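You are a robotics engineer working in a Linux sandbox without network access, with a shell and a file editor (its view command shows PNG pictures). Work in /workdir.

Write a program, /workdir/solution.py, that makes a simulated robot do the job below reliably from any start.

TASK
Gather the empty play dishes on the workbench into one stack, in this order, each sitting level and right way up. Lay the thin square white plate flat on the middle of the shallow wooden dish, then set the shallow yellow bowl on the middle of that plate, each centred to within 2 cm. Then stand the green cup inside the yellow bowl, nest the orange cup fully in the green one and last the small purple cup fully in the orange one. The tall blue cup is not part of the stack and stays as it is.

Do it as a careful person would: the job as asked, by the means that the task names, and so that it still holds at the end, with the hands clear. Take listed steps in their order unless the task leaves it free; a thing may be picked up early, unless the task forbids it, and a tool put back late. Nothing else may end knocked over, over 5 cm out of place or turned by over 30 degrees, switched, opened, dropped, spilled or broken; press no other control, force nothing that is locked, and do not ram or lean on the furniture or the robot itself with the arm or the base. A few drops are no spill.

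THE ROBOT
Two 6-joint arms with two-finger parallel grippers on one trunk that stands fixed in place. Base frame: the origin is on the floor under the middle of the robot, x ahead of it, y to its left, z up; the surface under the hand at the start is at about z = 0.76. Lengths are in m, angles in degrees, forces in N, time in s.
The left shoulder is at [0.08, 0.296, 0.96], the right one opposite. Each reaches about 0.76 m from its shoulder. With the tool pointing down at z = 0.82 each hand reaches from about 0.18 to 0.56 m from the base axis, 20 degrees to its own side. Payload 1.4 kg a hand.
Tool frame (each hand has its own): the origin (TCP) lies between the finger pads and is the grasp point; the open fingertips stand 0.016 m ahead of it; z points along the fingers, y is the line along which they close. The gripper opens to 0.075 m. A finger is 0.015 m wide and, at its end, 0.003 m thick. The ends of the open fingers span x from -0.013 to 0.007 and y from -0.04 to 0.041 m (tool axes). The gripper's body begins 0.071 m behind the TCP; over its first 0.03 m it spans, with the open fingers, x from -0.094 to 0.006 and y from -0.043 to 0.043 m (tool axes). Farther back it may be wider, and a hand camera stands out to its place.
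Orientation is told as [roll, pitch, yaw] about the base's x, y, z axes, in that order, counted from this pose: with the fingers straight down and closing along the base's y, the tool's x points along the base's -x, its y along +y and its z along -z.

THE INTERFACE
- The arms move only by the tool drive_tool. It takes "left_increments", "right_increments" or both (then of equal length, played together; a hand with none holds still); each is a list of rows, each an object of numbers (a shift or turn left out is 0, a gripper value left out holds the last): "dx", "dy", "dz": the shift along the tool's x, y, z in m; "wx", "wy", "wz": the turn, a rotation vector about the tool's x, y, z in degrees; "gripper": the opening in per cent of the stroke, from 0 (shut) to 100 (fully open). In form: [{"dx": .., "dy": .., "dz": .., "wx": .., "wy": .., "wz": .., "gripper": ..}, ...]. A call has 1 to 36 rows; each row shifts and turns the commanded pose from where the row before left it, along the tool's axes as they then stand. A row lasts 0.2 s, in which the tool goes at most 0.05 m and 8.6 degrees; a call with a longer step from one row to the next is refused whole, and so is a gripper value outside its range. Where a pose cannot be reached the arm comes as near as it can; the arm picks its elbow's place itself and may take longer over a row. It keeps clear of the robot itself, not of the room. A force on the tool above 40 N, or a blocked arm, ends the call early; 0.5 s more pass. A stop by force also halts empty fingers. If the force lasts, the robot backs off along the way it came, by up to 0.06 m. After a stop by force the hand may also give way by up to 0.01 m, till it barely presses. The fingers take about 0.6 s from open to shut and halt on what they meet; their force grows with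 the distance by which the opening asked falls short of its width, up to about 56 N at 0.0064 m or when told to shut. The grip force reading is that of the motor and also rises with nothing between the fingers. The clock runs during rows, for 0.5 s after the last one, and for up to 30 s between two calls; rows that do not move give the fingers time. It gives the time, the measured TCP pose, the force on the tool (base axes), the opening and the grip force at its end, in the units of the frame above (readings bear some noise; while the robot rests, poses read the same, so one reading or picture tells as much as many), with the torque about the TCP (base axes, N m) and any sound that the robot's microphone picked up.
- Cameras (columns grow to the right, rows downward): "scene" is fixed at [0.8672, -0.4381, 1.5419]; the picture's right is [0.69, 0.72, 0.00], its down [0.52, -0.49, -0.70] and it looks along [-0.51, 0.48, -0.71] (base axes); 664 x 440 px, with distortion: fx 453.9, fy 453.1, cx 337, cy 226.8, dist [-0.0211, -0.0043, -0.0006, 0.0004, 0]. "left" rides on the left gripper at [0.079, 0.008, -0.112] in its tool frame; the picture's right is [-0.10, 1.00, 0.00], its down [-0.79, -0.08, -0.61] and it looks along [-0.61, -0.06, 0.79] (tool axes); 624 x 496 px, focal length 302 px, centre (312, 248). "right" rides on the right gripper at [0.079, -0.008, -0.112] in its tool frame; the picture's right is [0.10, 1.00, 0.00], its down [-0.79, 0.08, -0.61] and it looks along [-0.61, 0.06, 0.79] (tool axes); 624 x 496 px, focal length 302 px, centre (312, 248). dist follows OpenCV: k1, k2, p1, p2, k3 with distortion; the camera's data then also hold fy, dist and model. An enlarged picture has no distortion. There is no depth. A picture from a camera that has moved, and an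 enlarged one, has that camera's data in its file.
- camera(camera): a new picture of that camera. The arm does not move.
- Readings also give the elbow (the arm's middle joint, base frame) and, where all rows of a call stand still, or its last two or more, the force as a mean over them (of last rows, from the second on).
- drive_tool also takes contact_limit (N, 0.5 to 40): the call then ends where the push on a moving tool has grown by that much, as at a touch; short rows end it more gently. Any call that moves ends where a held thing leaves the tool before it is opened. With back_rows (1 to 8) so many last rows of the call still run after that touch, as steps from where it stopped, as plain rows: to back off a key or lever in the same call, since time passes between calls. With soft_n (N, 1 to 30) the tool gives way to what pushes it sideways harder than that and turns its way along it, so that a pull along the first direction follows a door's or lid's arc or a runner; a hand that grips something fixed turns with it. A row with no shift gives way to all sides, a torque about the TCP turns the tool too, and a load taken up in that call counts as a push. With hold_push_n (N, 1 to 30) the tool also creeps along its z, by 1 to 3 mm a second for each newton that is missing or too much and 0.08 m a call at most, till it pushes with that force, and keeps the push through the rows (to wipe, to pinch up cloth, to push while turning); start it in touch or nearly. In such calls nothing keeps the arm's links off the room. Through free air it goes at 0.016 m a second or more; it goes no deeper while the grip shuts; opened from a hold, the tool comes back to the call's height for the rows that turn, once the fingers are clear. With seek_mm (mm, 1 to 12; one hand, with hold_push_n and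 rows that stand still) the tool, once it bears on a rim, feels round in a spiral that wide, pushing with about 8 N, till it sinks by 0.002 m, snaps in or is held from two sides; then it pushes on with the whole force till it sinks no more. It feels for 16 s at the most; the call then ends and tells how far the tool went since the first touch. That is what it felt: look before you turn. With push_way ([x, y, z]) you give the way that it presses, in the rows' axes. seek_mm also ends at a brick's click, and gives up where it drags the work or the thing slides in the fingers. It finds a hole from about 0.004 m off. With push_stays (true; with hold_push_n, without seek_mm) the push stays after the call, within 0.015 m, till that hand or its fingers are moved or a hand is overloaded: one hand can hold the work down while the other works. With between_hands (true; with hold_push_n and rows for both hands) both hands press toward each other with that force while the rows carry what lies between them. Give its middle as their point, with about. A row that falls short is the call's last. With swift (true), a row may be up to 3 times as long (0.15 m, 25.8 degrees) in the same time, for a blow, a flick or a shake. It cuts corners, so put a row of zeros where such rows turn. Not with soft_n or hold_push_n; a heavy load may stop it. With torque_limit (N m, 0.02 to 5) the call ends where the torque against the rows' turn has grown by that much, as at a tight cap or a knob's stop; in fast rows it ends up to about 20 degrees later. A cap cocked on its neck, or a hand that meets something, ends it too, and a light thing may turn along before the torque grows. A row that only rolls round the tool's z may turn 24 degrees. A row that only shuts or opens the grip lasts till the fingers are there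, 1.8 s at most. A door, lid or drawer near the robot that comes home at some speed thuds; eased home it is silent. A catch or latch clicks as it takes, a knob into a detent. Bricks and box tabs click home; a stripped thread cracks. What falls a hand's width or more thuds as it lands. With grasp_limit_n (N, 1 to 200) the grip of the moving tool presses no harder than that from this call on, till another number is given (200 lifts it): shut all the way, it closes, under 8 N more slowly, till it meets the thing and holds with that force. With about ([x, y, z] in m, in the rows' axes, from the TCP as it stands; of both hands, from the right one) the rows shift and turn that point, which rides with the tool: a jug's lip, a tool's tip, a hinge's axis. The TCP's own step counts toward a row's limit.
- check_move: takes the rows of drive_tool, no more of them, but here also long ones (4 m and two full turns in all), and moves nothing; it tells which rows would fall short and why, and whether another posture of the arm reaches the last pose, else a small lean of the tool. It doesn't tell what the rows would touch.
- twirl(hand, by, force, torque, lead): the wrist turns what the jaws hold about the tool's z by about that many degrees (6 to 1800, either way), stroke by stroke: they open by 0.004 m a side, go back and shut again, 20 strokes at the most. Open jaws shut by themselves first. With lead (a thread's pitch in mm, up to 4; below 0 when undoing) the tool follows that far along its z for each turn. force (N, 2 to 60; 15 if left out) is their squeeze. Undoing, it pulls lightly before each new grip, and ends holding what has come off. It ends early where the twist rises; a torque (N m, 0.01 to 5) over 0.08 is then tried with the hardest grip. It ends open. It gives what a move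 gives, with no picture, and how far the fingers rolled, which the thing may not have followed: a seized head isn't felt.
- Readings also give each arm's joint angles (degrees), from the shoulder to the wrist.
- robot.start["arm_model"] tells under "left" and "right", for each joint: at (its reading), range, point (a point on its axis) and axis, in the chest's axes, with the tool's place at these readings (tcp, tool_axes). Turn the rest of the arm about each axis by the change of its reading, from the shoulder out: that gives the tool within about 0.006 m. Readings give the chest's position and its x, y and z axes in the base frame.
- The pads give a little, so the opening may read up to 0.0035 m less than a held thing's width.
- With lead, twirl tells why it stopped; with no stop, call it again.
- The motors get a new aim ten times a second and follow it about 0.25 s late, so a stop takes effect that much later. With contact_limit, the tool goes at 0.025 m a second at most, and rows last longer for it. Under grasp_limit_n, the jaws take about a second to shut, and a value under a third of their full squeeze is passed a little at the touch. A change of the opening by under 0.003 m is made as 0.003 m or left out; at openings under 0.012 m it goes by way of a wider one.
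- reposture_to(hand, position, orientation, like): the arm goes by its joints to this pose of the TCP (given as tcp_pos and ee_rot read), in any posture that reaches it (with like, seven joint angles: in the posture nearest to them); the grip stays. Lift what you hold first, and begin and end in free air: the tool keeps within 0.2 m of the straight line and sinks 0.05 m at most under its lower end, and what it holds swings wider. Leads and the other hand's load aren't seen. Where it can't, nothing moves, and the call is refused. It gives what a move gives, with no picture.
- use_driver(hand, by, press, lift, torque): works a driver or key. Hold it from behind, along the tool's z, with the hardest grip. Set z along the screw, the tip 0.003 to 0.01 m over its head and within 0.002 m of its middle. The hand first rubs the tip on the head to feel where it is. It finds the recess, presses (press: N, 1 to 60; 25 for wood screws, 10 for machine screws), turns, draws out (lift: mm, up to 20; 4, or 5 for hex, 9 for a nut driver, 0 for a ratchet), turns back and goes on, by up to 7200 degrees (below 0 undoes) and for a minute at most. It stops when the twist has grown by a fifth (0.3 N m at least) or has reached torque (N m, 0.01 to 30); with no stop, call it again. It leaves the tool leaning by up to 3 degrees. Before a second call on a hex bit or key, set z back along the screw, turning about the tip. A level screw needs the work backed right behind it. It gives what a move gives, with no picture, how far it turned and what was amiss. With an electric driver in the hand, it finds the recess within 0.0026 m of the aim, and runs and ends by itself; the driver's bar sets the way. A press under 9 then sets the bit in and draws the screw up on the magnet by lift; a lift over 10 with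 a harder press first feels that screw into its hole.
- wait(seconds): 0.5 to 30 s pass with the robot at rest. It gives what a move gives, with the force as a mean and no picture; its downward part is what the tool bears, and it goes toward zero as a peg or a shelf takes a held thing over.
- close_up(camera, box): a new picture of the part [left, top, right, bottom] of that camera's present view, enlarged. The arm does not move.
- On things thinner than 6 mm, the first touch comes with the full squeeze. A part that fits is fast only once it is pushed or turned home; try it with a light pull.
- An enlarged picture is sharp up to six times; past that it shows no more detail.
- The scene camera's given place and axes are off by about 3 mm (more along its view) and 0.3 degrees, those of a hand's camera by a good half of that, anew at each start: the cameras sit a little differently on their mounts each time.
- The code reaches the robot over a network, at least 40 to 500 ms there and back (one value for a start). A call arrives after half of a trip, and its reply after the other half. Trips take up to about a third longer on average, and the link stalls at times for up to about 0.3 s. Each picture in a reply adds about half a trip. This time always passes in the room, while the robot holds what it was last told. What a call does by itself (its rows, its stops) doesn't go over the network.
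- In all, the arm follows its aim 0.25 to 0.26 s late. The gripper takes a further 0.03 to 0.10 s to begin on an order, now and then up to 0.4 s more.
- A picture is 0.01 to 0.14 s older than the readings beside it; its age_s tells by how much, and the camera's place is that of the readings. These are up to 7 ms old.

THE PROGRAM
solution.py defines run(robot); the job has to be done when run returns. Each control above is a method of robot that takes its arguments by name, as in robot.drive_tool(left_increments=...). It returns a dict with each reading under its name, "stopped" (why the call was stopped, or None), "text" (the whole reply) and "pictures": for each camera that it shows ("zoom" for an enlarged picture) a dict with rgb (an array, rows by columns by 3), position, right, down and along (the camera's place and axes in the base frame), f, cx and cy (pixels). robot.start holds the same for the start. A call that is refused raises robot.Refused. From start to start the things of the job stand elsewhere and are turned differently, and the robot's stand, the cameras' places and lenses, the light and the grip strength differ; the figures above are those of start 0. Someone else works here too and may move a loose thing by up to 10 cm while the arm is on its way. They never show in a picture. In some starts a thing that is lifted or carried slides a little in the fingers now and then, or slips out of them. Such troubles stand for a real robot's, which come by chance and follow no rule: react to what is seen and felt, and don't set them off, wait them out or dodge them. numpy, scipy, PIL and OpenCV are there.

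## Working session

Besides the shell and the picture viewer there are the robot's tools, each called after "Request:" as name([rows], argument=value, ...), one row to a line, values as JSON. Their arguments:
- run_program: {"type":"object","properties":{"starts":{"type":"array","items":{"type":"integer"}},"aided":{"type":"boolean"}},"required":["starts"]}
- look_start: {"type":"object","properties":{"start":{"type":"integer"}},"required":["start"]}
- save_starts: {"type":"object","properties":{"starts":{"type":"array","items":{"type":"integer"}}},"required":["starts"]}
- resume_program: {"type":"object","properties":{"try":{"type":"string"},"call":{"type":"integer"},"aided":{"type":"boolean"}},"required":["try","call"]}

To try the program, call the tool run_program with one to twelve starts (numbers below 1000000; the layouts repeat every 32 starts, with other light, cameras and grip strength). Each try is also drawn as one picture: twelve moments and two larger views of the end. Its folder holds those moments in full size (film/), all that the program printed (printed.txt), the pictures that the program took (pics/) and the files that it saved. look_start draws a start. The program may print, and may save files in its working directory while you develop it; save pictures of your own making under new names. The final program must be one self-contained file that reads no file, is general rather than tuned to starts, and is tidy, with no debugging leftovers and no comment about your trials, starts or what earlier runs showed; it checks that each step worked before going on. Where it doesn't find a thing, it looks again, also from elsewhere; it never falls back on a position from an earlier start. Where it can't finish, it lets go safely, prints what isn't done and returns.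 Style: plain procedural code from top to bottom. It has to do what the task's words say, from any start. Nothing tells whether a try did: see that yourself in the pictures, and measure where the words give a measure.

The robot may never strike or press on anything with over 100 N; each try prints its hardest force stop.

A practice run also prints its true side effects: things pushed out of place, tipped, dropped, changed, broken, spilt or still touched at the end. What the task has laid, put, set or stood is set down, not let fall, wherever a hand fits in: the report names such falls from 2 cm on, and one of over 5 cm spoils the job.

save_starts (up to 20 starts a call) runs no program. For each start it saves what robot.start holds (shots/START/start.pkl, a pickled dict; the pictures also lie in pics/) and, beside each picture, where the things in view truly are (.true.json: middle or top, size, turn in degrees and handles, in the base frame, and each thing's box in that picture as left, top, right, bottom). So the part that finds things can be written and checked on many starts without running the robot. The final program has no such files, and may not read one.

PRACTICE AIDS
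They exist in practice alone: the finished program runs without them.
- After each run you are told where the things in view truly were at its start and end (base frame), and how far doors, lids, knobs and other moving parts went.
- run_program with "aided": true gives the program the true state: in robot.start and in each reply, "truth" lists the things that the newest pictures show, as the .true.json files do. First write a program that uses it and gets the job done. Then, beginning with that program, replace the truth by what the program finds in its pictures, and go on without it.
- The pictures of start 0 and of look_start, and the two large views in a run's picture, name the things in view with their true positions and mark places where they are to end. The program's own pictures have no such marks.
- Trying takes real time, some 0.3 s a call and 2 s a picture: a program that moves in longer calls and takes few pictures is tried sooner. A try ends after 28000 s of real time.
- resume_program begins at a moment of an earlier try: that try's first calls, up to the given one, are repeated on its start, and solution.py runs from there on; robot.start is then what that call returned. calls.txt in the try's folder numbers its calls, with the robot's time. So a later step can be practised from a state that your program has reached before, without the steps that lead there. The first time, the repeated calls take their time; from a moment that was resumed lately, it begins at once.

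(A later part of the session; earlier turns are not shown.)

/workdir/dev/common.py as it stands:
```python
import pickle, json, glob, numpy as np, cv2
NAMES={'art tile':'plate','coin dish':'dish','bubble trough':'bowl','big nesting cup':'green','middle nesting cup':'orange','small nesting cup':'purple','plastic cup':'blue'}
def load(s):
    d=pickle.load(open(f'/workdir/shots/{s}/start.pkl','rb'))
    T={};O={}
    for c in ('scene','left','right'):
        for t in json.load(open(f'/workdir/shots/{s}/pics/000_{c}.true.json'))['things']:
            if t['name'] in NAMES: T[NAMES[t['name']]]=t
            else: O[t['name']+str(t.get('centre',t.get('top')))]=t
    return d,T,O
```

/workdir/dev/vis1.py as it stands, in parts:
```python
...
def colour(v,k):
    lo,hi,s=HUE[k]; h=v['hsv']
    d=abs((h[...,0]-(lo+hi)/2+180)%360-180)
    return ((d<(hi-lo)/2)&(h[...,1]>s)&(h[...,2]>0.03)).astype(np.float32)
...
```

View /workdir/dev/l.png

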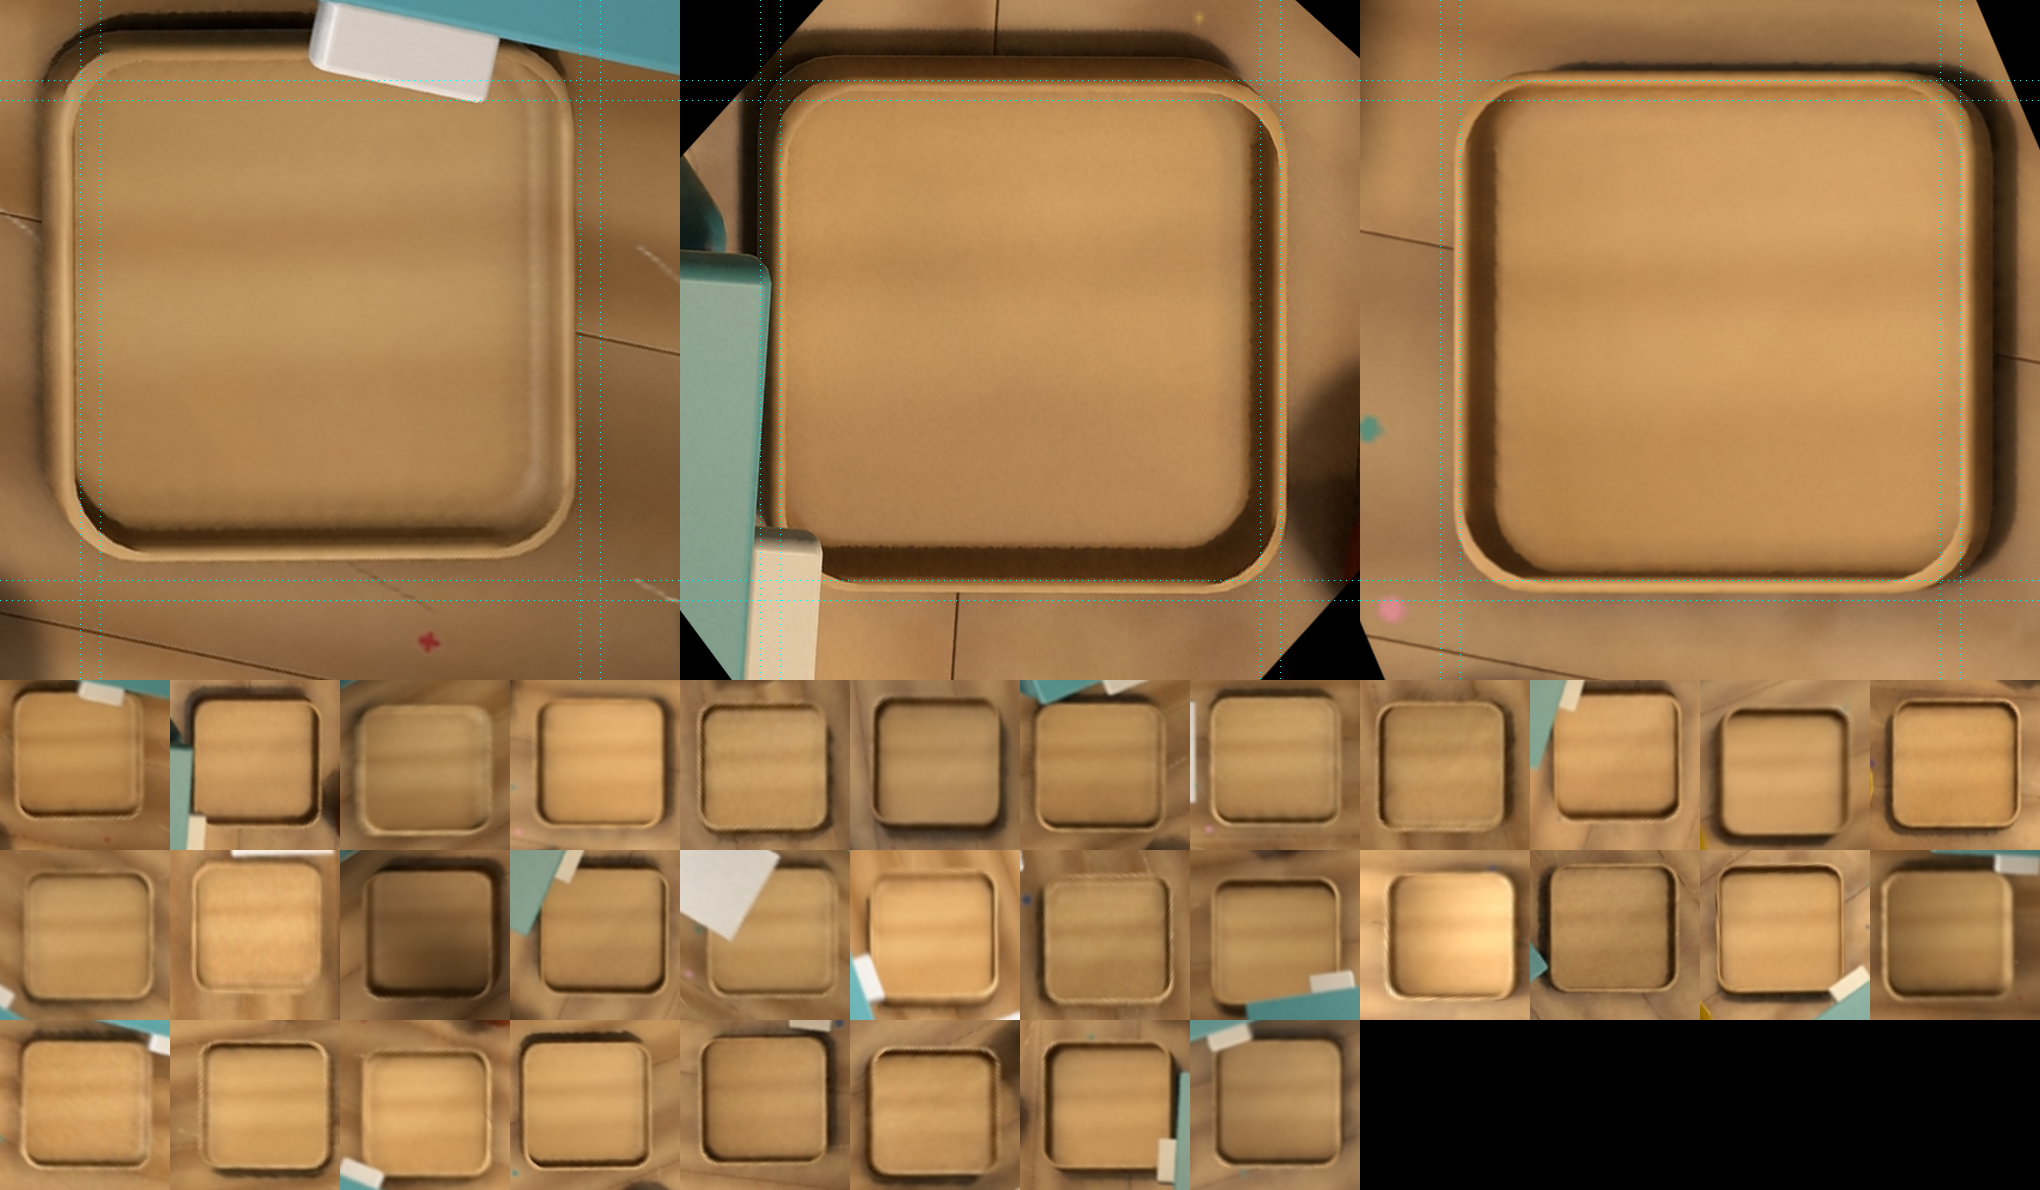

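```bash
cd /workdir/dev; cat > p1_head.py <<'E'
"""Stack the play dishes: plate on the wooden dish, bowl on the plate, then the three cups."""
import cv2
import numpy as np
from scipy.spatial.transform import Rotation

# Lengths are in m.  A pose is a pair (position, rotation matrix) in the base frame.
# A piece's own frame has its origin in the middle of its underside, with z up.
UP = np.array([0.0, 0.0, 1.0])
BENCH = 0.76
PLATE_HALF, PLATE_THICK = 0.045, 0.004
DISH_RIM, DISH_HEIGHT, DISH_FLOOR = 0.063, 0.012, 0.005
WALL, FLOOR = 0.002, 0.004
BOX_HEIGHT = 0.092
# Fourteen-sided vessels: rim radius, foot radius, height.
ROUND = {"bowl": (0.053, 0.0365, 0.041), "green": (0.040, 0.0355, 0.060),
         "orange": (0.035, 0.0308, 0.056), "purple": (0.030, 0.0258, 0.052),
         "blue": (0.037, 0.028, 0.100)}
# Lowest hue, highest hue and least saturation, once the bench's wood is balanced to WOOD.
HUES = {"bowl": (35, 58, 0.64), "green": (70, 150, 0.40), "orange": (-6, 23, 0.66),
        "purple": (245, 335, 0.28), "blue": (205, 255, 0.2), "box": (150, 205, 0.2),
        "dish": (23, 41, 0.3)}
WOOD = np.array([1.0, 0.745, 0.47])
ANGLES = np.arange(14) * 2 * np.pi / 14
RING = np.stack([np.cos(ANGLES), np.sin(ANGLES), 0 * ANGLES], 1)
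SQUARE = np.array([[1.0, 1, 0], [-1, 1, 0], [-1, -1, 0], [1, -1, 0]])


# ---------------------------------------------------------------- geometry

def unit(v):
    return v / np.maximum(np.linalg.norm(v, axis=-1, keepdims=True), 1e-9)


def turn(rotvec):
    return Rotation.from_rotvec(rotvec).as_matrix()


def rotvec_of(R):
    return Rotation.from_matrix(R).as_rotvec()


def degrees_between(Ra, Rb):
    return np.degrees(np.linalg.norm(rotvec_of(Ra.T @ Rb)))


def compose(a, b):
    return a[0] + a[1] @ b[0], a[1] @ b[1]


def inverse(a):
    return -a[1].T @ a[0], a[1].T


def placed(pose, points):
    return pose[0] + points @ pose[1].T


def upright(x, y, z, yaw=0.0):
    return np.array([x, y, z], float), turn(yaw * UP)


def yaw_of(R):
    return np.arctan2(R[1, 0] - R[0, 1], R[0, 0] + R[1, 1])


def tilt_of(R):
    return np.degrees(np.arccos(np.clip(R[2, 2], -1, 1)))


def levelling(axis):
    """The smallest rotation that makes this axis point up."""
    return turn(unit(np.cross(axis, UP)) * np.arccos(np.clip(axis[2], -1, 1)))


def corners(kind):
    """Corner points of a piece in its own frame, the upper ones first."""
    if kind == "plate":
        return np.vstack([PLATE_HALF * SQUARE + PLATE_THICK * UP, PLATE_HALF * SQUARE])
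    if kind == "dish":
        arc = np.radians([0, 30, 60, 90])
        quarter = DISH_RIM - 0.019 + 0.019 * np.stack([np.cos(arc), np.sin(arc)], 1)
        quarter = np.c_[quarter, np.zeros(4)]
        rim = np.vstack([quarter @ turn(k * np.pi / 2 * UP).T for k in range(4)])
        return np.vstack([rim + (DISH_HEIGHT - 0.001) * UP, rim])
    rim, foot, height = ROUND[kind]
    return np.vstack([rim * RING + height * UP, foot * RING])


E
cat > p2_vision.py <<'E'
# ---------------------------------------------------------------- pictures

def make_view(picture, gain=None):
    """A picture as a colour-balanced pinhole view."""
    rgb, f = picture["rgb"], picture["f"]
    if "dist" in picture:
        lens = np.array([[f, 0, picture["cx"]], [0, picture.get("fy", f), picture["cy"]], [0, 0, 1]])
        ideal = np.array([[f, 0, picture["cx"]], [0, f, picture["cy"]], [0, 0, 1]])
        rgb = cv2.undistort(rgb, lens, np.array(picture["dist"], float), None, ideal)
    image = rgb.astype(np.float32) / 255
    if gain is None:
        hsv = cv2.cvtColor(cv2.blur(image, (5, 5)), cv2.COLOR_RGB2HSV)
        wood = (abs(hsv - [31, 0.54, 0.58]) < [8, 0.16, 0.33]).all(2)
        gain = np.ones(3)
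        if wood.mean() > 0.03:
            gain = WOOD / np.median(image[wood] / (image[wood][:, :1] + 1e-6), 0)
    image = image * gain.astype(np.float32)
    axes = np.array([picture["right"], picture["down"], picture["along"]], float)
    smooth = cv2.GaussianBlur(image, (0, 0), 0.8)
    return {"pos": np.array(picture["position"], float), "axes": Rotation.from_matrix(axes).as_matrix(),
            "f": f, "centre": np.array([picture["cx"], picture["cy"]]) - 0.5, "gain": gain,
            "image": smooth, "hsv": cv2.cvtColor(smooth, cv2.COLOR_RGB2HSV),
            "free": np.ones(image.shape[:2], np.float32)}


def project(view, points):
    local = (points - view["pos"]) @ view["axes"].T
    return view["centre"] + view["f"] * local[..., :2] / np.maximum(local[..., 2:], 0.01)


def sample(image, pixels):
    """Interpolated image values at an array of pixels; zero outside the picture."""
    grid = pixels.reshape(-1, pixels.shape[-2], 2).astype(np.float32)
    values = cv2.remap(image, grid[..., 0], grid[..., 1], cv2.INTER_LINEAR)
    return values.reshape(pixels.shape[:-1] + image.shape[2:])


def colour_mask(view, kind):
    hue, saturation, value = cv2.split(view["hsv"])
    if kind == "plate":
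        mask = (saturation < 0.33) & (value > 0.27) & ((saturation < 0.15) | (hue < 90))
    else:
        low, high, least = HUES[kind]
        off = abs((hue - (low + high) / 2 + 180) % 360 - 180)
        mask = (off < (high - low) / 2) & (saturation > least) & (value > 0.03)
    return mask.astype(np.float32)


def hidden(view, points, others):
    """Which points lie behind one of the other pieces, given as (kind, pose)."""
    result = np.zeros(len(points), bool)
    for kind, (p, R) in others:
        start, ray = (points - p) @ R, (view["pos"] - points) @ R
        if kind == "plate":
            t = (PLATE_THICK / 2 - start[:, 2]) / (ray[:, 2] + 1e-9)
            hit = start + t[:, None] * ray
            result |= (t > 0.005) & (t < 1) & (abs(hit[:, :2]).max(1) < PLATE_HALF + 0.003)
        elif kind in ROUND:
            rim, foot, height = ROUND[kind]
            flare = (rim - foot) / height
            radius = foot + 0.0005 + flare * start[:, 2]
            a = (ray[:, :2] ** 2).sum(1) - (flare * ray[:, 2]) ** 2 + 1e-12
            b = (start[:, :2] * ray[:, :2]).sum(1) - radius * flare * ray[:, 2]
            square = b * b - a * ((start[:, :2] ** 2).sum(1) - radius ** 2)
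            for sign in (1, -1):
                t = (-b + sign * np.sqrt(np.maximum(square, 0))) / a
                z = start[:, 2] + t * ray[:, 2]
                result |= (square > 0) & (t > 0) & (t < 1) & (z > -0.001) & (z < height + 0.001)
    return result


def outline(view, kind, pose, others):
    """Visible sample points on a piece's edges, with their outward directions in the picture,
    the width in pixels of the bright rim band (zero on the silhouette) and their weights."""
    local = corners(kind)
    n = len(local) // 2
    points = placed(pose, local)
    hull = cv2.convexHull(project(view, points).astype(np.float32), returnPoints=False)[:, 0]
    pairs = [] if kind == "dish" else list(zip(hull, np.roll(hull, -1)))
    edges = [(points[a], points[b], 0.0, 1.0 if kind == "plate" or max(a, b) < n else 0.4) for a, b in pairs]
    if kind != "plate" and (view["pos"] - points[0]) @ pose[1][:, 2] > 0.01:
        band = 0.0035 if kind == "dish" else WALL
        middle = points if kind == "dish" else placed(pose, local - WALL / 2 * np.vstack([RING, RING]))
        edges += [(middle[a], middle[(a + 1) % n], band, 1.0) for a in range(n)
                  if (a, (a + 1) % n) not in pairs and ((a + 1) % n, a) not in pairs]
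    rows = []
    for a, b, band, weight in edges:
        along = np.diff(project(view, np.array([a, b])), axis=0)[0]
        count = int(np.clip(np.linalg.norm(along) / 4, 1, 60))
        normal = unit(np.array([along[1], -along[0]]))
        across = band * unit(np.cross(b - a, pose[1][:, 2]))
        width = abs((project(view, a + across) - project(view, a)) @ normal)
        for t in (np.arange(count) + 0.5) / count:
            rows.append([*(a + t * (b - a)), *normal, max(width, 1.5) if band else 0, weight])
    rows = np.array(rows)
    seen = sample(view["free"], project(view, rows[None, :, :3]))[0] > 0.99
    rows = rows[seen & ~hidden(view, rows[:, :3], others)]
    return rows[:, :3], rows[:, 3:5], rows[:, 5], rows[:, 6], len(rows) / len(seen)


def find_edges(view, mask, pixels, normals, widths, reach, by_colour):
    """How far along its normal each sample's edge lies, and whether one was found."""
    steps = np.arange(-reach, reach + 0.01, 0.5)

    def profile(image, shift):
        offsets = steps[None, :] + np.reshape(shift, (-1, 1))
        return sample(image, pixels[:, None] + offsets[..., None] * normals[:, None])

    image = view["image"]
    inside = sum(profile(mask, -k) for k in (1.5, 3, 4.5)) / 3
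    outside = sum(profile(mask, k) for k in (1.5, 3, 4.5)) / 3
    if by_colour:
        score = inside - outside - 0.3
    else:
        before, after = profile(image, -0.9), profile(image, 0.9)
        change = np.linalg.norm(after - before, axis=2) / (np.linalg.norm(after + before, axis=2) + 0.1)
        belongs = np.maximum(inside, profile(mask, -8))
        score = 4 * np.sqrt(change) * (belongs > 0.3) * (1 - 0.5 * outside) - 0.4
    light = np.log(image.sum(2) + 0.08)
    side = widths / 2 + 1.2
    crest = (profile(light, -widths / 5) + profile(light, widths / 5)) / 2
    falls = np.array([crest - profile(light, -side), crest - profile(light, side)])
    ridge = (np.sign(falls) * np.sqrt(abs(falls))).sum(0) * (profile(mask, 0) + inside + outside > 0.5) - 0.22
    score = np.where(widths[:, None] > 0, ridge, score)
    score = cv2.GaussianBlur(score, (5, 1), 1.0, borderType=cv2.BORDER_REPLICATE)
    best = np.argmax(score * (1 - 0.4 * (steps / reach) ** 2), 1)
    rows, at = np.arange(len(pixels)), np.clip(best, 1, len(steps) - 2)
    left, peak, right = score[rows, at - 1], score[rows, at], score[rows, at + 1]
    shift = np.clip((right - left) / np.maximum(2 * (2 * peak - left - right), 1e-6), -1, 1)
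    return steps[at] + 0.5 * shift, (peak > 0) & (best == at)


def refine(view, kind, pose, prior, spread, others, stages):
    """Fit a pose to the picture's edges.  spread holds the six deviations (base axes) expected
    from the prior pose.  Returns the pose, the share of edge points that agree and the share seen."""
    mask = colour_mask(view, kind)
    p, R = pose
    agree = seen = 0.0
    for reach, by_colour in stages:
        points, normals, widths, weights, seen = outline(view, kind, (p, R), others)
        if len(points) < 10:
            return (p, R), 0.0, seen
        offsets, found = find_edges(view, mask, project(view, points), normals, widths, reach, by_colour)
        local = (points - view["pos"]) @ view["axes"].T
        depth = local[:, 2:]
        slope = (np.c_[normals, -(normals * local[:, :2]).sum(1) / depth[:, 0]] * view["f"] / depth) @ view["axes"]
        jacobian = np.c_[slope, np.cross(points - p, slope)]
        drift = np.r_[p - prior[0], rotvec_of(R @ prior[1].T)]
        step = np.zeros(6)
        for scale in (1, 0.5, 0.3, 0.25, 0.25):
            w = found * weights / (1 + ((offsets - jacobian @ step) / max(0.6, scale * reach)) ** 2)
            normal = jacobian.T @ (jacobian * w[:, None]) + np.diag(spread ** -2.0)
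            step = np.linalg.solve(normal, jacobian.T @ (w * offsets) - drift / spread ** 2)
        p, R = p + step[:3], turn(step[3:]) @ R
        agree = np.average(found / (1 + ((offsets - jacobian @ step) / 1.2) ** 4), weights=weights)
    return (p, R), agree, seen


def fit(view, kind, prior, spread, others=(), start=None):
    """The pose of a piece near the prior (or near start), with the two shares of refine."""
    shift, rise, lean, spin = spread
    spread = np.array([shift, shift, rise, *np.radians([lean, lean, spin])])
    pose = start or prior
    size = view["f"] / np.linalg.norm(pose[0] - view["pos"])
    reach = float(np.clip(round(0.007 * size), 4, 22))
    coarse = [(reach, True), (reach, True), (max(4, reach // 2), True), (max(4, reach // 3), True)]
    fine = [(max(3, reach // 3), False), (3, False), (3, False), (2.5, False)]
    pose = refine(view, kind, pose, prior, spread, others, coarse)[0]
    results = []
    for phase in (0, 1, 2) if kind in ROUND else (0,):
        spun = turn(phase * 2 * np.pi / 42 * UP)
        results.append(refine(view, kind, (pose[0], pose[1] @ spun), (prior[0], prior[1] @ spun),
                              spread, others, fine))
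    return max(results, key=lambda result: result[1])


def best_of(scores, poses, count):
    """The best few poses that lie well apart."""
    picks = []
    places = np.array([pose[0] for pose in poses])
    scores = np.array(scores, float)
    while len(picks) < count and scores.max() > 0:
        i = scores.argmax()
        picks.append((poses[i], scores[i]))
        scores[np.linalg.norm(places - places[i], axis=1) < 0.03] = 0
    return picks


def search_colour(view, kind, z, area, rotations, count):
    """Places at height z within area (x, x, y, y) where a piece's silhouette matches its colour."""
    mask = colour_mask(view, kind) * view["free"]
    local = corners(kind)
    x, y = np.meshgrid(np.arange(area[0], area[1], 0.004), np.arange(area[2], area[3], 0.004))
    grid = np.stack([x, y, z + 0 * x], -1)
    filled = sample(cv2.blur(mask, (9, 9)), project(view, grid + rotations[0] @ local.mean(0)))
    grid = grid[filled > 0.15][:30000]
    if not len(grid):
        return []
    scores = []
    for R in rotations:
        pixels = project(view, grid[:, None] + local @ R.T)
        centre = pixels.mean(1, keepdims=True)
        if kind == "plate":
            rim = np.concatenate([pixels[:, :4] * t + np.roll(pixels[:, :4], 1, 1) * (1 - t)
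                                  for t in (0, 0.25, 0.5, 0.75)], 1)
        else:
            rim = np.take_along_axis(pixels, np.argmax(pixels @ RING[:, :2].T, 1)[..., None], 1)
        rings = ((0.4, 0.3), (0.7, 0.35), (0.88, 0.35), (1.15, -0.5), (1.35, -0.5))
        scores.append(sum(w * sample(mask, centre + k * (rim - centre)).mean(1) for k, w in rings))
    poses = [(p, rotations[i]) for p, i in zip(grid, np.argmax(scores, 0))]
    return best_of(np.max(scores, 0), poses, count)


def search_dish(view, area, count):
    """Places on the bench where four bright ridges on wood form the dish's square."""
    cell = 0.002
    x, y = np.meshgrid(np.arange(area[0] - 0.1, area[1] + 0.1, cell), np.arange(area[2] - 0.1, area[3] + 0.1, cell))
    pixels = project(view, np.stack([x, y, BENCH + DISH_HEIGHT + 0 * x], -1))
    light = np.log(sample(cv2.GaussianBlur(view["image"].sum(2), (0, 0), 0.5), pixels) + 0.08)
    light = cv2.GaussianBlur(light, (0, 0), 0.8)
    wood = cv2.erode(sample(colour_mask(view, "dish") * view["free"], pixels), np.ones((3, 3)))
    xx, xy, yy = (cv2.Sobel(light, cv2.CV_32F, i, 2 - i) / 4 for i in (2, 1, 0))
    yaws = np.radians(np.arange(0, 90, 3))
    scores = []
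    for yaw in yaws:
        sides = []
        for k in range(4):
            c, s = np.cos(yaw + k * np.pi / 2), np.sin(yaw + k * np.pi / 2)
            ridge = np.clip(-(c * c * xx + 2 * c * s * xy + s * s * yy) / 0.025, -0.2, 1) * wood
            total = np.zeros_like(ridge)
            for t in np.linspace(-0.045, 0.045, 12):
                dx, dy = round((DISH_RIM * c - t * s) / cell), round((DISH_RIM * s + t * c) / cell)
                total += np.roll(ridge, (-dy, -dx), (0, 1))
            sides.append(total / 12)
        scores.append(np.sort(sides, 0)[:3].mean(0))
    score, yaw = np.max(scores, 0), yaws[np.argmax(scores, 0)]
    keep = (score > 0.1) & (score == cv2.dilate(score, np.ones((5, 5))))
    keep &= (x > area[0]) & (x < area[1]) & (y > area[2]) & (y < area[3])
    poses = [upright(a, b, BENCH, c) for a, b, c in zip(x[keep], y[keep], yaw[keep])]
    return best_of(score[keep], poses, count) if poses else []


def search(view, kind, z, area, count=1):
    """Candidate poses, with scores, of a piece that stands level at height z."""
    if kind == "dish":
        return search_dish(view, area, count)
    yaws = np.radians(np.arange(0, 90, 10)) if kind == "plate" else [0.0]
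    return search_colour(view, kind, z, area, [turn(yaw * UP) for yaw in yaws], count)


def box_footprint(view, area):
    """Points of the bench that the teal box covers: both foot and top show its colour."""
    mask = cv2.morphologyEx(colour_mask(view, "box"), cv2.MORPH_CLOSE, np.ones((9, 9)))
    x, y = np.meshgrid(np.arange(area[0], area[1], 0.015), np.arange(area[2], area[3], 0.015))
    shows = []
    for z in (0.012, 0.045, BOX_HEIGHT - 0.005):
        pixels = project(view, np.stack([x, y, BENCH + z + 0 * x], -1))
        shows.append((sample(mask, pixels) > 0.5) | ((sample(view["free"], pixels) < 0.5) & (z < 0.05)))
    covered = cv2.morphologyEx(np.all(shows, 0).astype(np.uint8), cv2.MORPH_OPEN, np.ones((3, 3)))
    count, labels = cv2.connectedComponents(covered)
    if count < 2:
        return None
    box = labels == 1 + np.argmax(np.bincount(labels.ravel())[1:])
    return cv2.minAreaRect(np.stack([x[box], y[box]], 1).astype(np.float32))


E
cat > t3.py <<'E'
import sys,time
exec(open('p1_head.py').read()); exec(open('p2_vision.py').read())
from common import load
np.set_printoptions(precision=1,suppress=True,linewidth=200)
AREA=(0.12,0.8,-0.72,0.7)
for s in range(32):
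    d,T,O=load(s); v=make_view(d['pictures']['scene']); line=f'{s:2d}'; t0=time.time()
    for k in ('plate','dish','bowl','green','orange','purple'):
        z=T[k]['foot_top_z'][0]; C=search(v,k,z,AREA,2)
        pose,a,seen=fit(v,k,C[0][0],(0.01,0.001,0.2,10))
        e=(pose[0][:2]-T[k]['centre'][:2])*1000
        line+=f' |{k[:2]} {C[0][1]:.2f}/{C[1][1] if len(C)>1 else 0:.2f} a{a:.2f} {e[0]:3.0f},{e[1]:3.0f}'
        if k in('plate','dish'): line+=f' y{(np.degrees(yaw_of(pose[1]))-T[k]["yaw"]+45)%90-45:.0f}'
    b=box_footprint(v,(0.3,1.0,-0.7,0.6))
    print(line, b and np.round(np.r_[b[0],b[1]]*1000).astype(int), f'{time.time()-t0:.1f}s')
E
python3 t3.py
```

```text
 0 |pl 1.00/0.66 a0.96   5, -5 y-0 |di 0.70/0.44 a0.69   5, -5 y-0 |bo 1.00/0.58 a0.91   7, -8 |gr 0.98/0.61 a0.85  11,-12 |or 1.00/0.55 a0.91   8, -7 |pu 0.90/0.50 a0.90   9, -8 [712  80 150 135] 2.1s
 1 |pl 1.00/0.75 a0.80  -5,  2 y-1 |di 0.98/0.55 a0.98  -5, -1 y0 |bo 0.88/0.42 a0.86  -2,  0 |gr 0.99/0.46 a0.86  -1, -0 |or 1.00/0.48 a0.90  -1,  2 |pu 0.76/0.48 a0.83  -3,  1 [772 -55  75  90] 2.2s
 2 |pl 1.00/0.70 a1.00  -3, -1 y0 |di 0.87/0.29 a0.86  -6, -1 y0 |bo 0.99/0.59 a0.86  -5, -0 |gr 1.00/0.65 a0.82  -5,  2 |or 1.00/0.51 a0.83  -4, -0 |pu 0.97/0.53 a0.77  -5,  2 [652  27 135 165] 1.8s
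 3 |pl 1.00/0.67 a0.97   2,  1 y0 |di 0.94/0.36 a0.75   0,  1 y0 |bo 0.97/0.43 a0.95   4,  6 |gr 0.96/0.35 a0.85   3,  5 |or 1.00/0.39 a0.91   2,  4 |pu 0.61/0.29 a0.74   3,  5 [ 712 -175  135  120] 2.0s
 4 |pl 0.97/0.64 a0.99  -2, -1 y0 |di 1.00/0.39 a0.94  -4, -5 y-0 |bo 1.00/0.64 a0.98  -2,  0 |gr 0.99/0.28 a0.82  -3,  0 |or 0.98/0.52 a0.85  -3,  0 |pu 0.70/0.27 a0.73  -3, -1 [772 -70 120 135] 2.0s
 5 |pl 0.97/0.64 a0.95   2,-10 y1 |di 0.99/0.46 a0.94  -1, -9 y0 |bo 0.60/0.57 a0.54 166,-646 |gr 0.95/0.29 a0.85   2, -4 |or 0.99/0.41 a0.90   1, -5 |pu 0.90/0.23 a0.90   1, -4 [757 125 150 135] 2.2s
 6 |pl 1.00/0.62 a0.97  -1, -3 y0 |di 0.93/0.36 a0.95  -4, -4 y0 |bo 1.00/0.48 a0.88  -2, -5 |gr 1.00/0.48 a0.91  -0, -7 |or 1.00/0.67 a0.90   1, -5 |pu 0.89/0.50 a0.84  -0, -6 [750  58 135 120] 2.1s
 7 |pl 0.99/0.61 a0.99   3,  1 y-0 |di 0.96/0.40 a0.81   1,  2 y0 |bo 1.00/0.54 a0.90   4,  4 |gr 1.00/0.51 a0.93   5,  3 |or 1.00/0.45 a0.92   4,  1 |pu 0.86/0.47 a0.89   4,  3 [ 667 -115  135  150] 1.8s
 8 |pl 1.00/0.65 a1.00  -3,  2 y1 |di 0.95/0.32 a0.84  -8,  0 y0 |bo 1.00/0.53 a0.90  -8,  3 |gr 0.99/0.54 a0.87  -9, -2 |or 1.00/0.54 a0.94  -7, -1 |pu 0.91/0.38 a0.93  -6,  1 [743 185 150 135] 2.1s
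 9 |pl 1.00/0.66 a0.87  -2,  8 y-1 |di 0.90/0.48 a0.89  -3,  4 y-0 |bo 0.49/0.47 a0.27 125,-437 |gr 0.97/0.37 a0.81   3,  6 |or 1.00/0.41 a0.86   1,  8 |pu 0.79/0.35 a0.80   3,  6 [742 110 150  75] 2.1s
10 |pl 1.00/0.62 a0.95   6, -3 y1 |di 1.00/0.44 a0.93   4, -4 y-0 |bo 0.91/0.53 a0.91   6,  0 |gr 0.96/0.33 a0.87   4,  1 |or 1.00/0.55 a0.87   6,  0 |pu 0.78/0.47 a0.78   7, -0 [ 712 -123   75  135] 2.1s
11 |pl 1.00/0.65 a0.95  -4, -0 y-0 |di 1.00/0.46 a0.98  -4, -3 y0 |bo 1.00/0.45 a0.94  -1, -1 |gr 0.96/0.36 a0.78  -1, -3 |or 0.99/0.49 a0.81  -4, -0 |pu 0.74/0.30 a0.74  -1, -2 [750  65 120  60] 2.3s
12 |pl 1.00/0.58 a0.99  -2, -2 y0 |di 0.73/0.28 a0.78  -5, -2 y-0 |bo 1.00/0.60 a0.86  -2,  0 |gr 0.98/0.56 a0.93  -2, -3 |or 1.00/0.50 a0.91  -1, -3 |pu 0.86/0.34 a0.91  -1, -2 [757  20 150 135] 2.1s
13 |pl 1.00/0.67 a1.00   2, -5 y-0 |di 0.83/0.34 a0.81   2, -4 y1 |bo 1.00/0.61 a0.96   3, -6 |gr 1.00/0.62 a0.84   5,-10 |or 1.00/0.58 a0.94   3, -7 |pu 0.99/0.33 a0.92   4, -6 [757 -17 135 135] 2.1s
14 |pl 0.98/0.72 a0.94  -3,  1 y-0 |di 1.00/0.40 a0.98  -3,  1 y-0 |bo 1.00/0.60 a0.91   2,  0 |gr 0.97/0.44 a0.85   3,  2 |or 0.95/0.55 a0.92   2,  3 |pu 0.88/0.48 a0.94   2,  2 [ 503 -490  159  117] 2.5s
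15 |pl 1.00/0.72 a0.86  -8,  7 y-0 |di 0.84/0.46 a0.84 -10,  4 y0 |bo 1.00/0.46 a0.94  -7,  5 |gr 1.00/0.39 a0.84  -7,  3 |or 0.99/0.44 a0.92  -7,  7 |pu 0.75/0.21 a0.78  -6,  4 None 2.1s
16 |pl 1.00/0.67 a0.99   6,  6 y0 |di 0.46/0.42 a0.49   4,  8 y-0 |bo 1.00/0.65 a0.90   5, 10 |gr 0.98/0.53 a0.86   5,  7 |or 1.00/0.54 a0.90   6,  4 |pu 0.91/0.36 a0.91   5,  6 [668 -70 150 135] 1.7s
17 |pl 1.00/0.82 a0.93  -1,  5 y-0 |di 0.79/0.33 a0.90  -2,  5 y0 |bo 0.97/0.60 a0.94  -0,  1 |gr 0.99/0.65 a0.90   3,  1 |or 1.00/0.48 a0.81   2,  4 |pu 0.93/0.43 a0.80   2,  3 [ 712 -115  150  135] 1.9s
18 |pl 0.99/0.61 a1.00  -4, -2 y-0 |di 0.86/0.33 a0.72  -6, -3 y-0 |bo 1.00/0.63 a0.91  -1, -3 |gr 0.98/0.49 a0.84   0, -6 |or 1.00/0.65 a0.94  -2, -4 |pu 0.95/0.33 a0.93  -1, -4 [652  72 135 135] 2.0s
19 |pl 1.00/0.64 a0.95   2,  3 y-0 |di 0.66/0.29 a0.71   3,  0 y0 |bo 1.00/0.54 a0.86   7,  1 |gr 1.00/0.51 a0.85  10, -1 |or 1.00/0.54 a0.78   6,  1 |pu 0.87/0.46 a0.84   8,  1 [682 -25  75  60] 2.0s
20 |pl 0.84/0.59 a0.98  -1,  4 y0 |di 0.93/0.35 a0.88  -3,  2 y0 |bo 0.99/0.64 a0.96   0,  7 |gr 0.92/0.35 a0.77   0,  5 |or 0.96/0.42 a0.87   0,  6 |pu 0.87/0.26 a0.85  -0,  6 [757  73 135 135] 2.3s
21 |pl 1.00/0.61 a0.92  -5,  6 y-0 |di 0.99/0.37 a0.98  -6,  5 y-0 |bo 1.00/0.50 a0.91  -3,  7 |gr 0.99/0.37 a0.89  -2,  6 |or 1.00/0.41 a0.94  -2,  7 |pu 0.82/0.41 a0.86  -2,  6 [660 148 135  60] 2.1s
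22 |pl 1.00/0.62 a0.92 -10, -1 y-0 |di 0.66/0.47 a0.78 -10, -2 y-0 |bo 1.00/0.56 a0.93  -7, -0 |gr 0.91/0.38 a0.83  -7, -2 |or 0.97/0.31 a0.76  -7, -0 |pu 0.71/0.28 a0.83  -8, -1 [750 -25 120 120] 2.3s
23 |pl 1.00/0.61 a0.98  -2, -6 y-0 |di 1.00/0.30 a0.95  -4, -8 y-1 |bo 0.99/0.45 a0.74  -0, -5 |gr 1.00/0.46 a0.87   1, -9 |or 1.00/0.62 a0.92   0, -6 |pu 0.94/0.37 a0.86   0, -7 [697  80 150 135] 2.1s
24 |pl 1.00/0.57 a0.99   0,  3 y0 |di 0.83/0.31 a0.75  -2,  4 y1 |bo 0.96/0.54 a0.89   0,  3 |gr 1.00/0.55 a0.88   1,  0 |or 0.99/0.62 a0.91   2,  1 |pu 0.95/0.42 a0.90   2,  2 [720 -40 150 150] 2.0s
25 |pl 1.00/0.59 a0.97   0, -6 y0 |di 0.91/0.39 a0.95  -2, -6 y0 |bo 1.00/0.61 a0.93  -0, -8 |gr 1.00/0.55 a0.85   2,-13 |or 1.00/0.65 a0.94   2, -9 |pu 0.90/0.50 a0.89   2,-10 [712  43 135 135] 2.9s
26 |pl 1.00/0.60 a0.96   7, -1 y-0 |di 0.97/0.33 a0.82   3, -3 y0 |bo 0.99/0.49 a0.89   5, -4 |gr 0.99/0.53 a0.81   7,-10 |or 0.99/0.48 a0.89   9, -5 |pu 0.89/0.43 a0.87   8, -7 [660 132 135 120] 2.2s
27 |pl 1.00/0.62 a0.93  -0, -5 y-0 |di 1.00/0.34 a0.99  -1, -6 y-0 |bo 1.00/0.55 a0.88   1, -8 |gr 1.00/0.57 a0.91   2,-10 |or 1.00/0.62 a0.83   1, -7 |pu 0.77/0.52 a0.80   3, -8 [ 690 -108  120  165] 1.8s
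28 |pl 1.00/0.72 a0.93   2, -1 y-1 |di 0.99/0.46 a0.97   1, -5 y-0 |bo 1.00/0.46 a0.97   5, -2 |gr 0.96/0.35 a0.82   6, -5 |or 0.98/0.45 a0.82   3, -2 |pu 0.83/0.29 a0.77   5, -4 [712 177 135 135] 2.3s
29 |pl 0.96/0.61 a0.96   5,  2 y0 |di 1.00/0.40 a0.97   5, -2 y-0 |bo 1.00/0.57 a0.98   6,  2 |gr 0.81/0.35 a0.74   5,  2 |or 1.00/0.51 a0.89   7,  4 |pu 0.88/0.28 a0.88   7,  2 [832 -10 120 135] 2.3s
30 |pl 1.00/0.78 a0.81   1, -2 y0 |di 0.93/0.54 a0.93  -1, -3 y0 |bo 1.00/0.45 a0.94  -0,  0 |gr 1.00/0.48 a0.88   0, -1 |or 1.00/0.50 a0.91   2, -1 |pu 0.83/0.46 a0.86   0, -1 None 2.3s
31 |pl 1.00/0.59 a0.97  -1,  2 y-0 |di 0.91/0.41 a0.95  -1, -1 y0 |bo 1.00/0.54 a0.92   3,  2 |gr 0.77/0.39 a0.59   3,  3 |or 0.92/0.42 a0.78   2,  3 |pu 0.86/0.29 a0.83   0,  4 [765 -55 120 150] 2.3s
```

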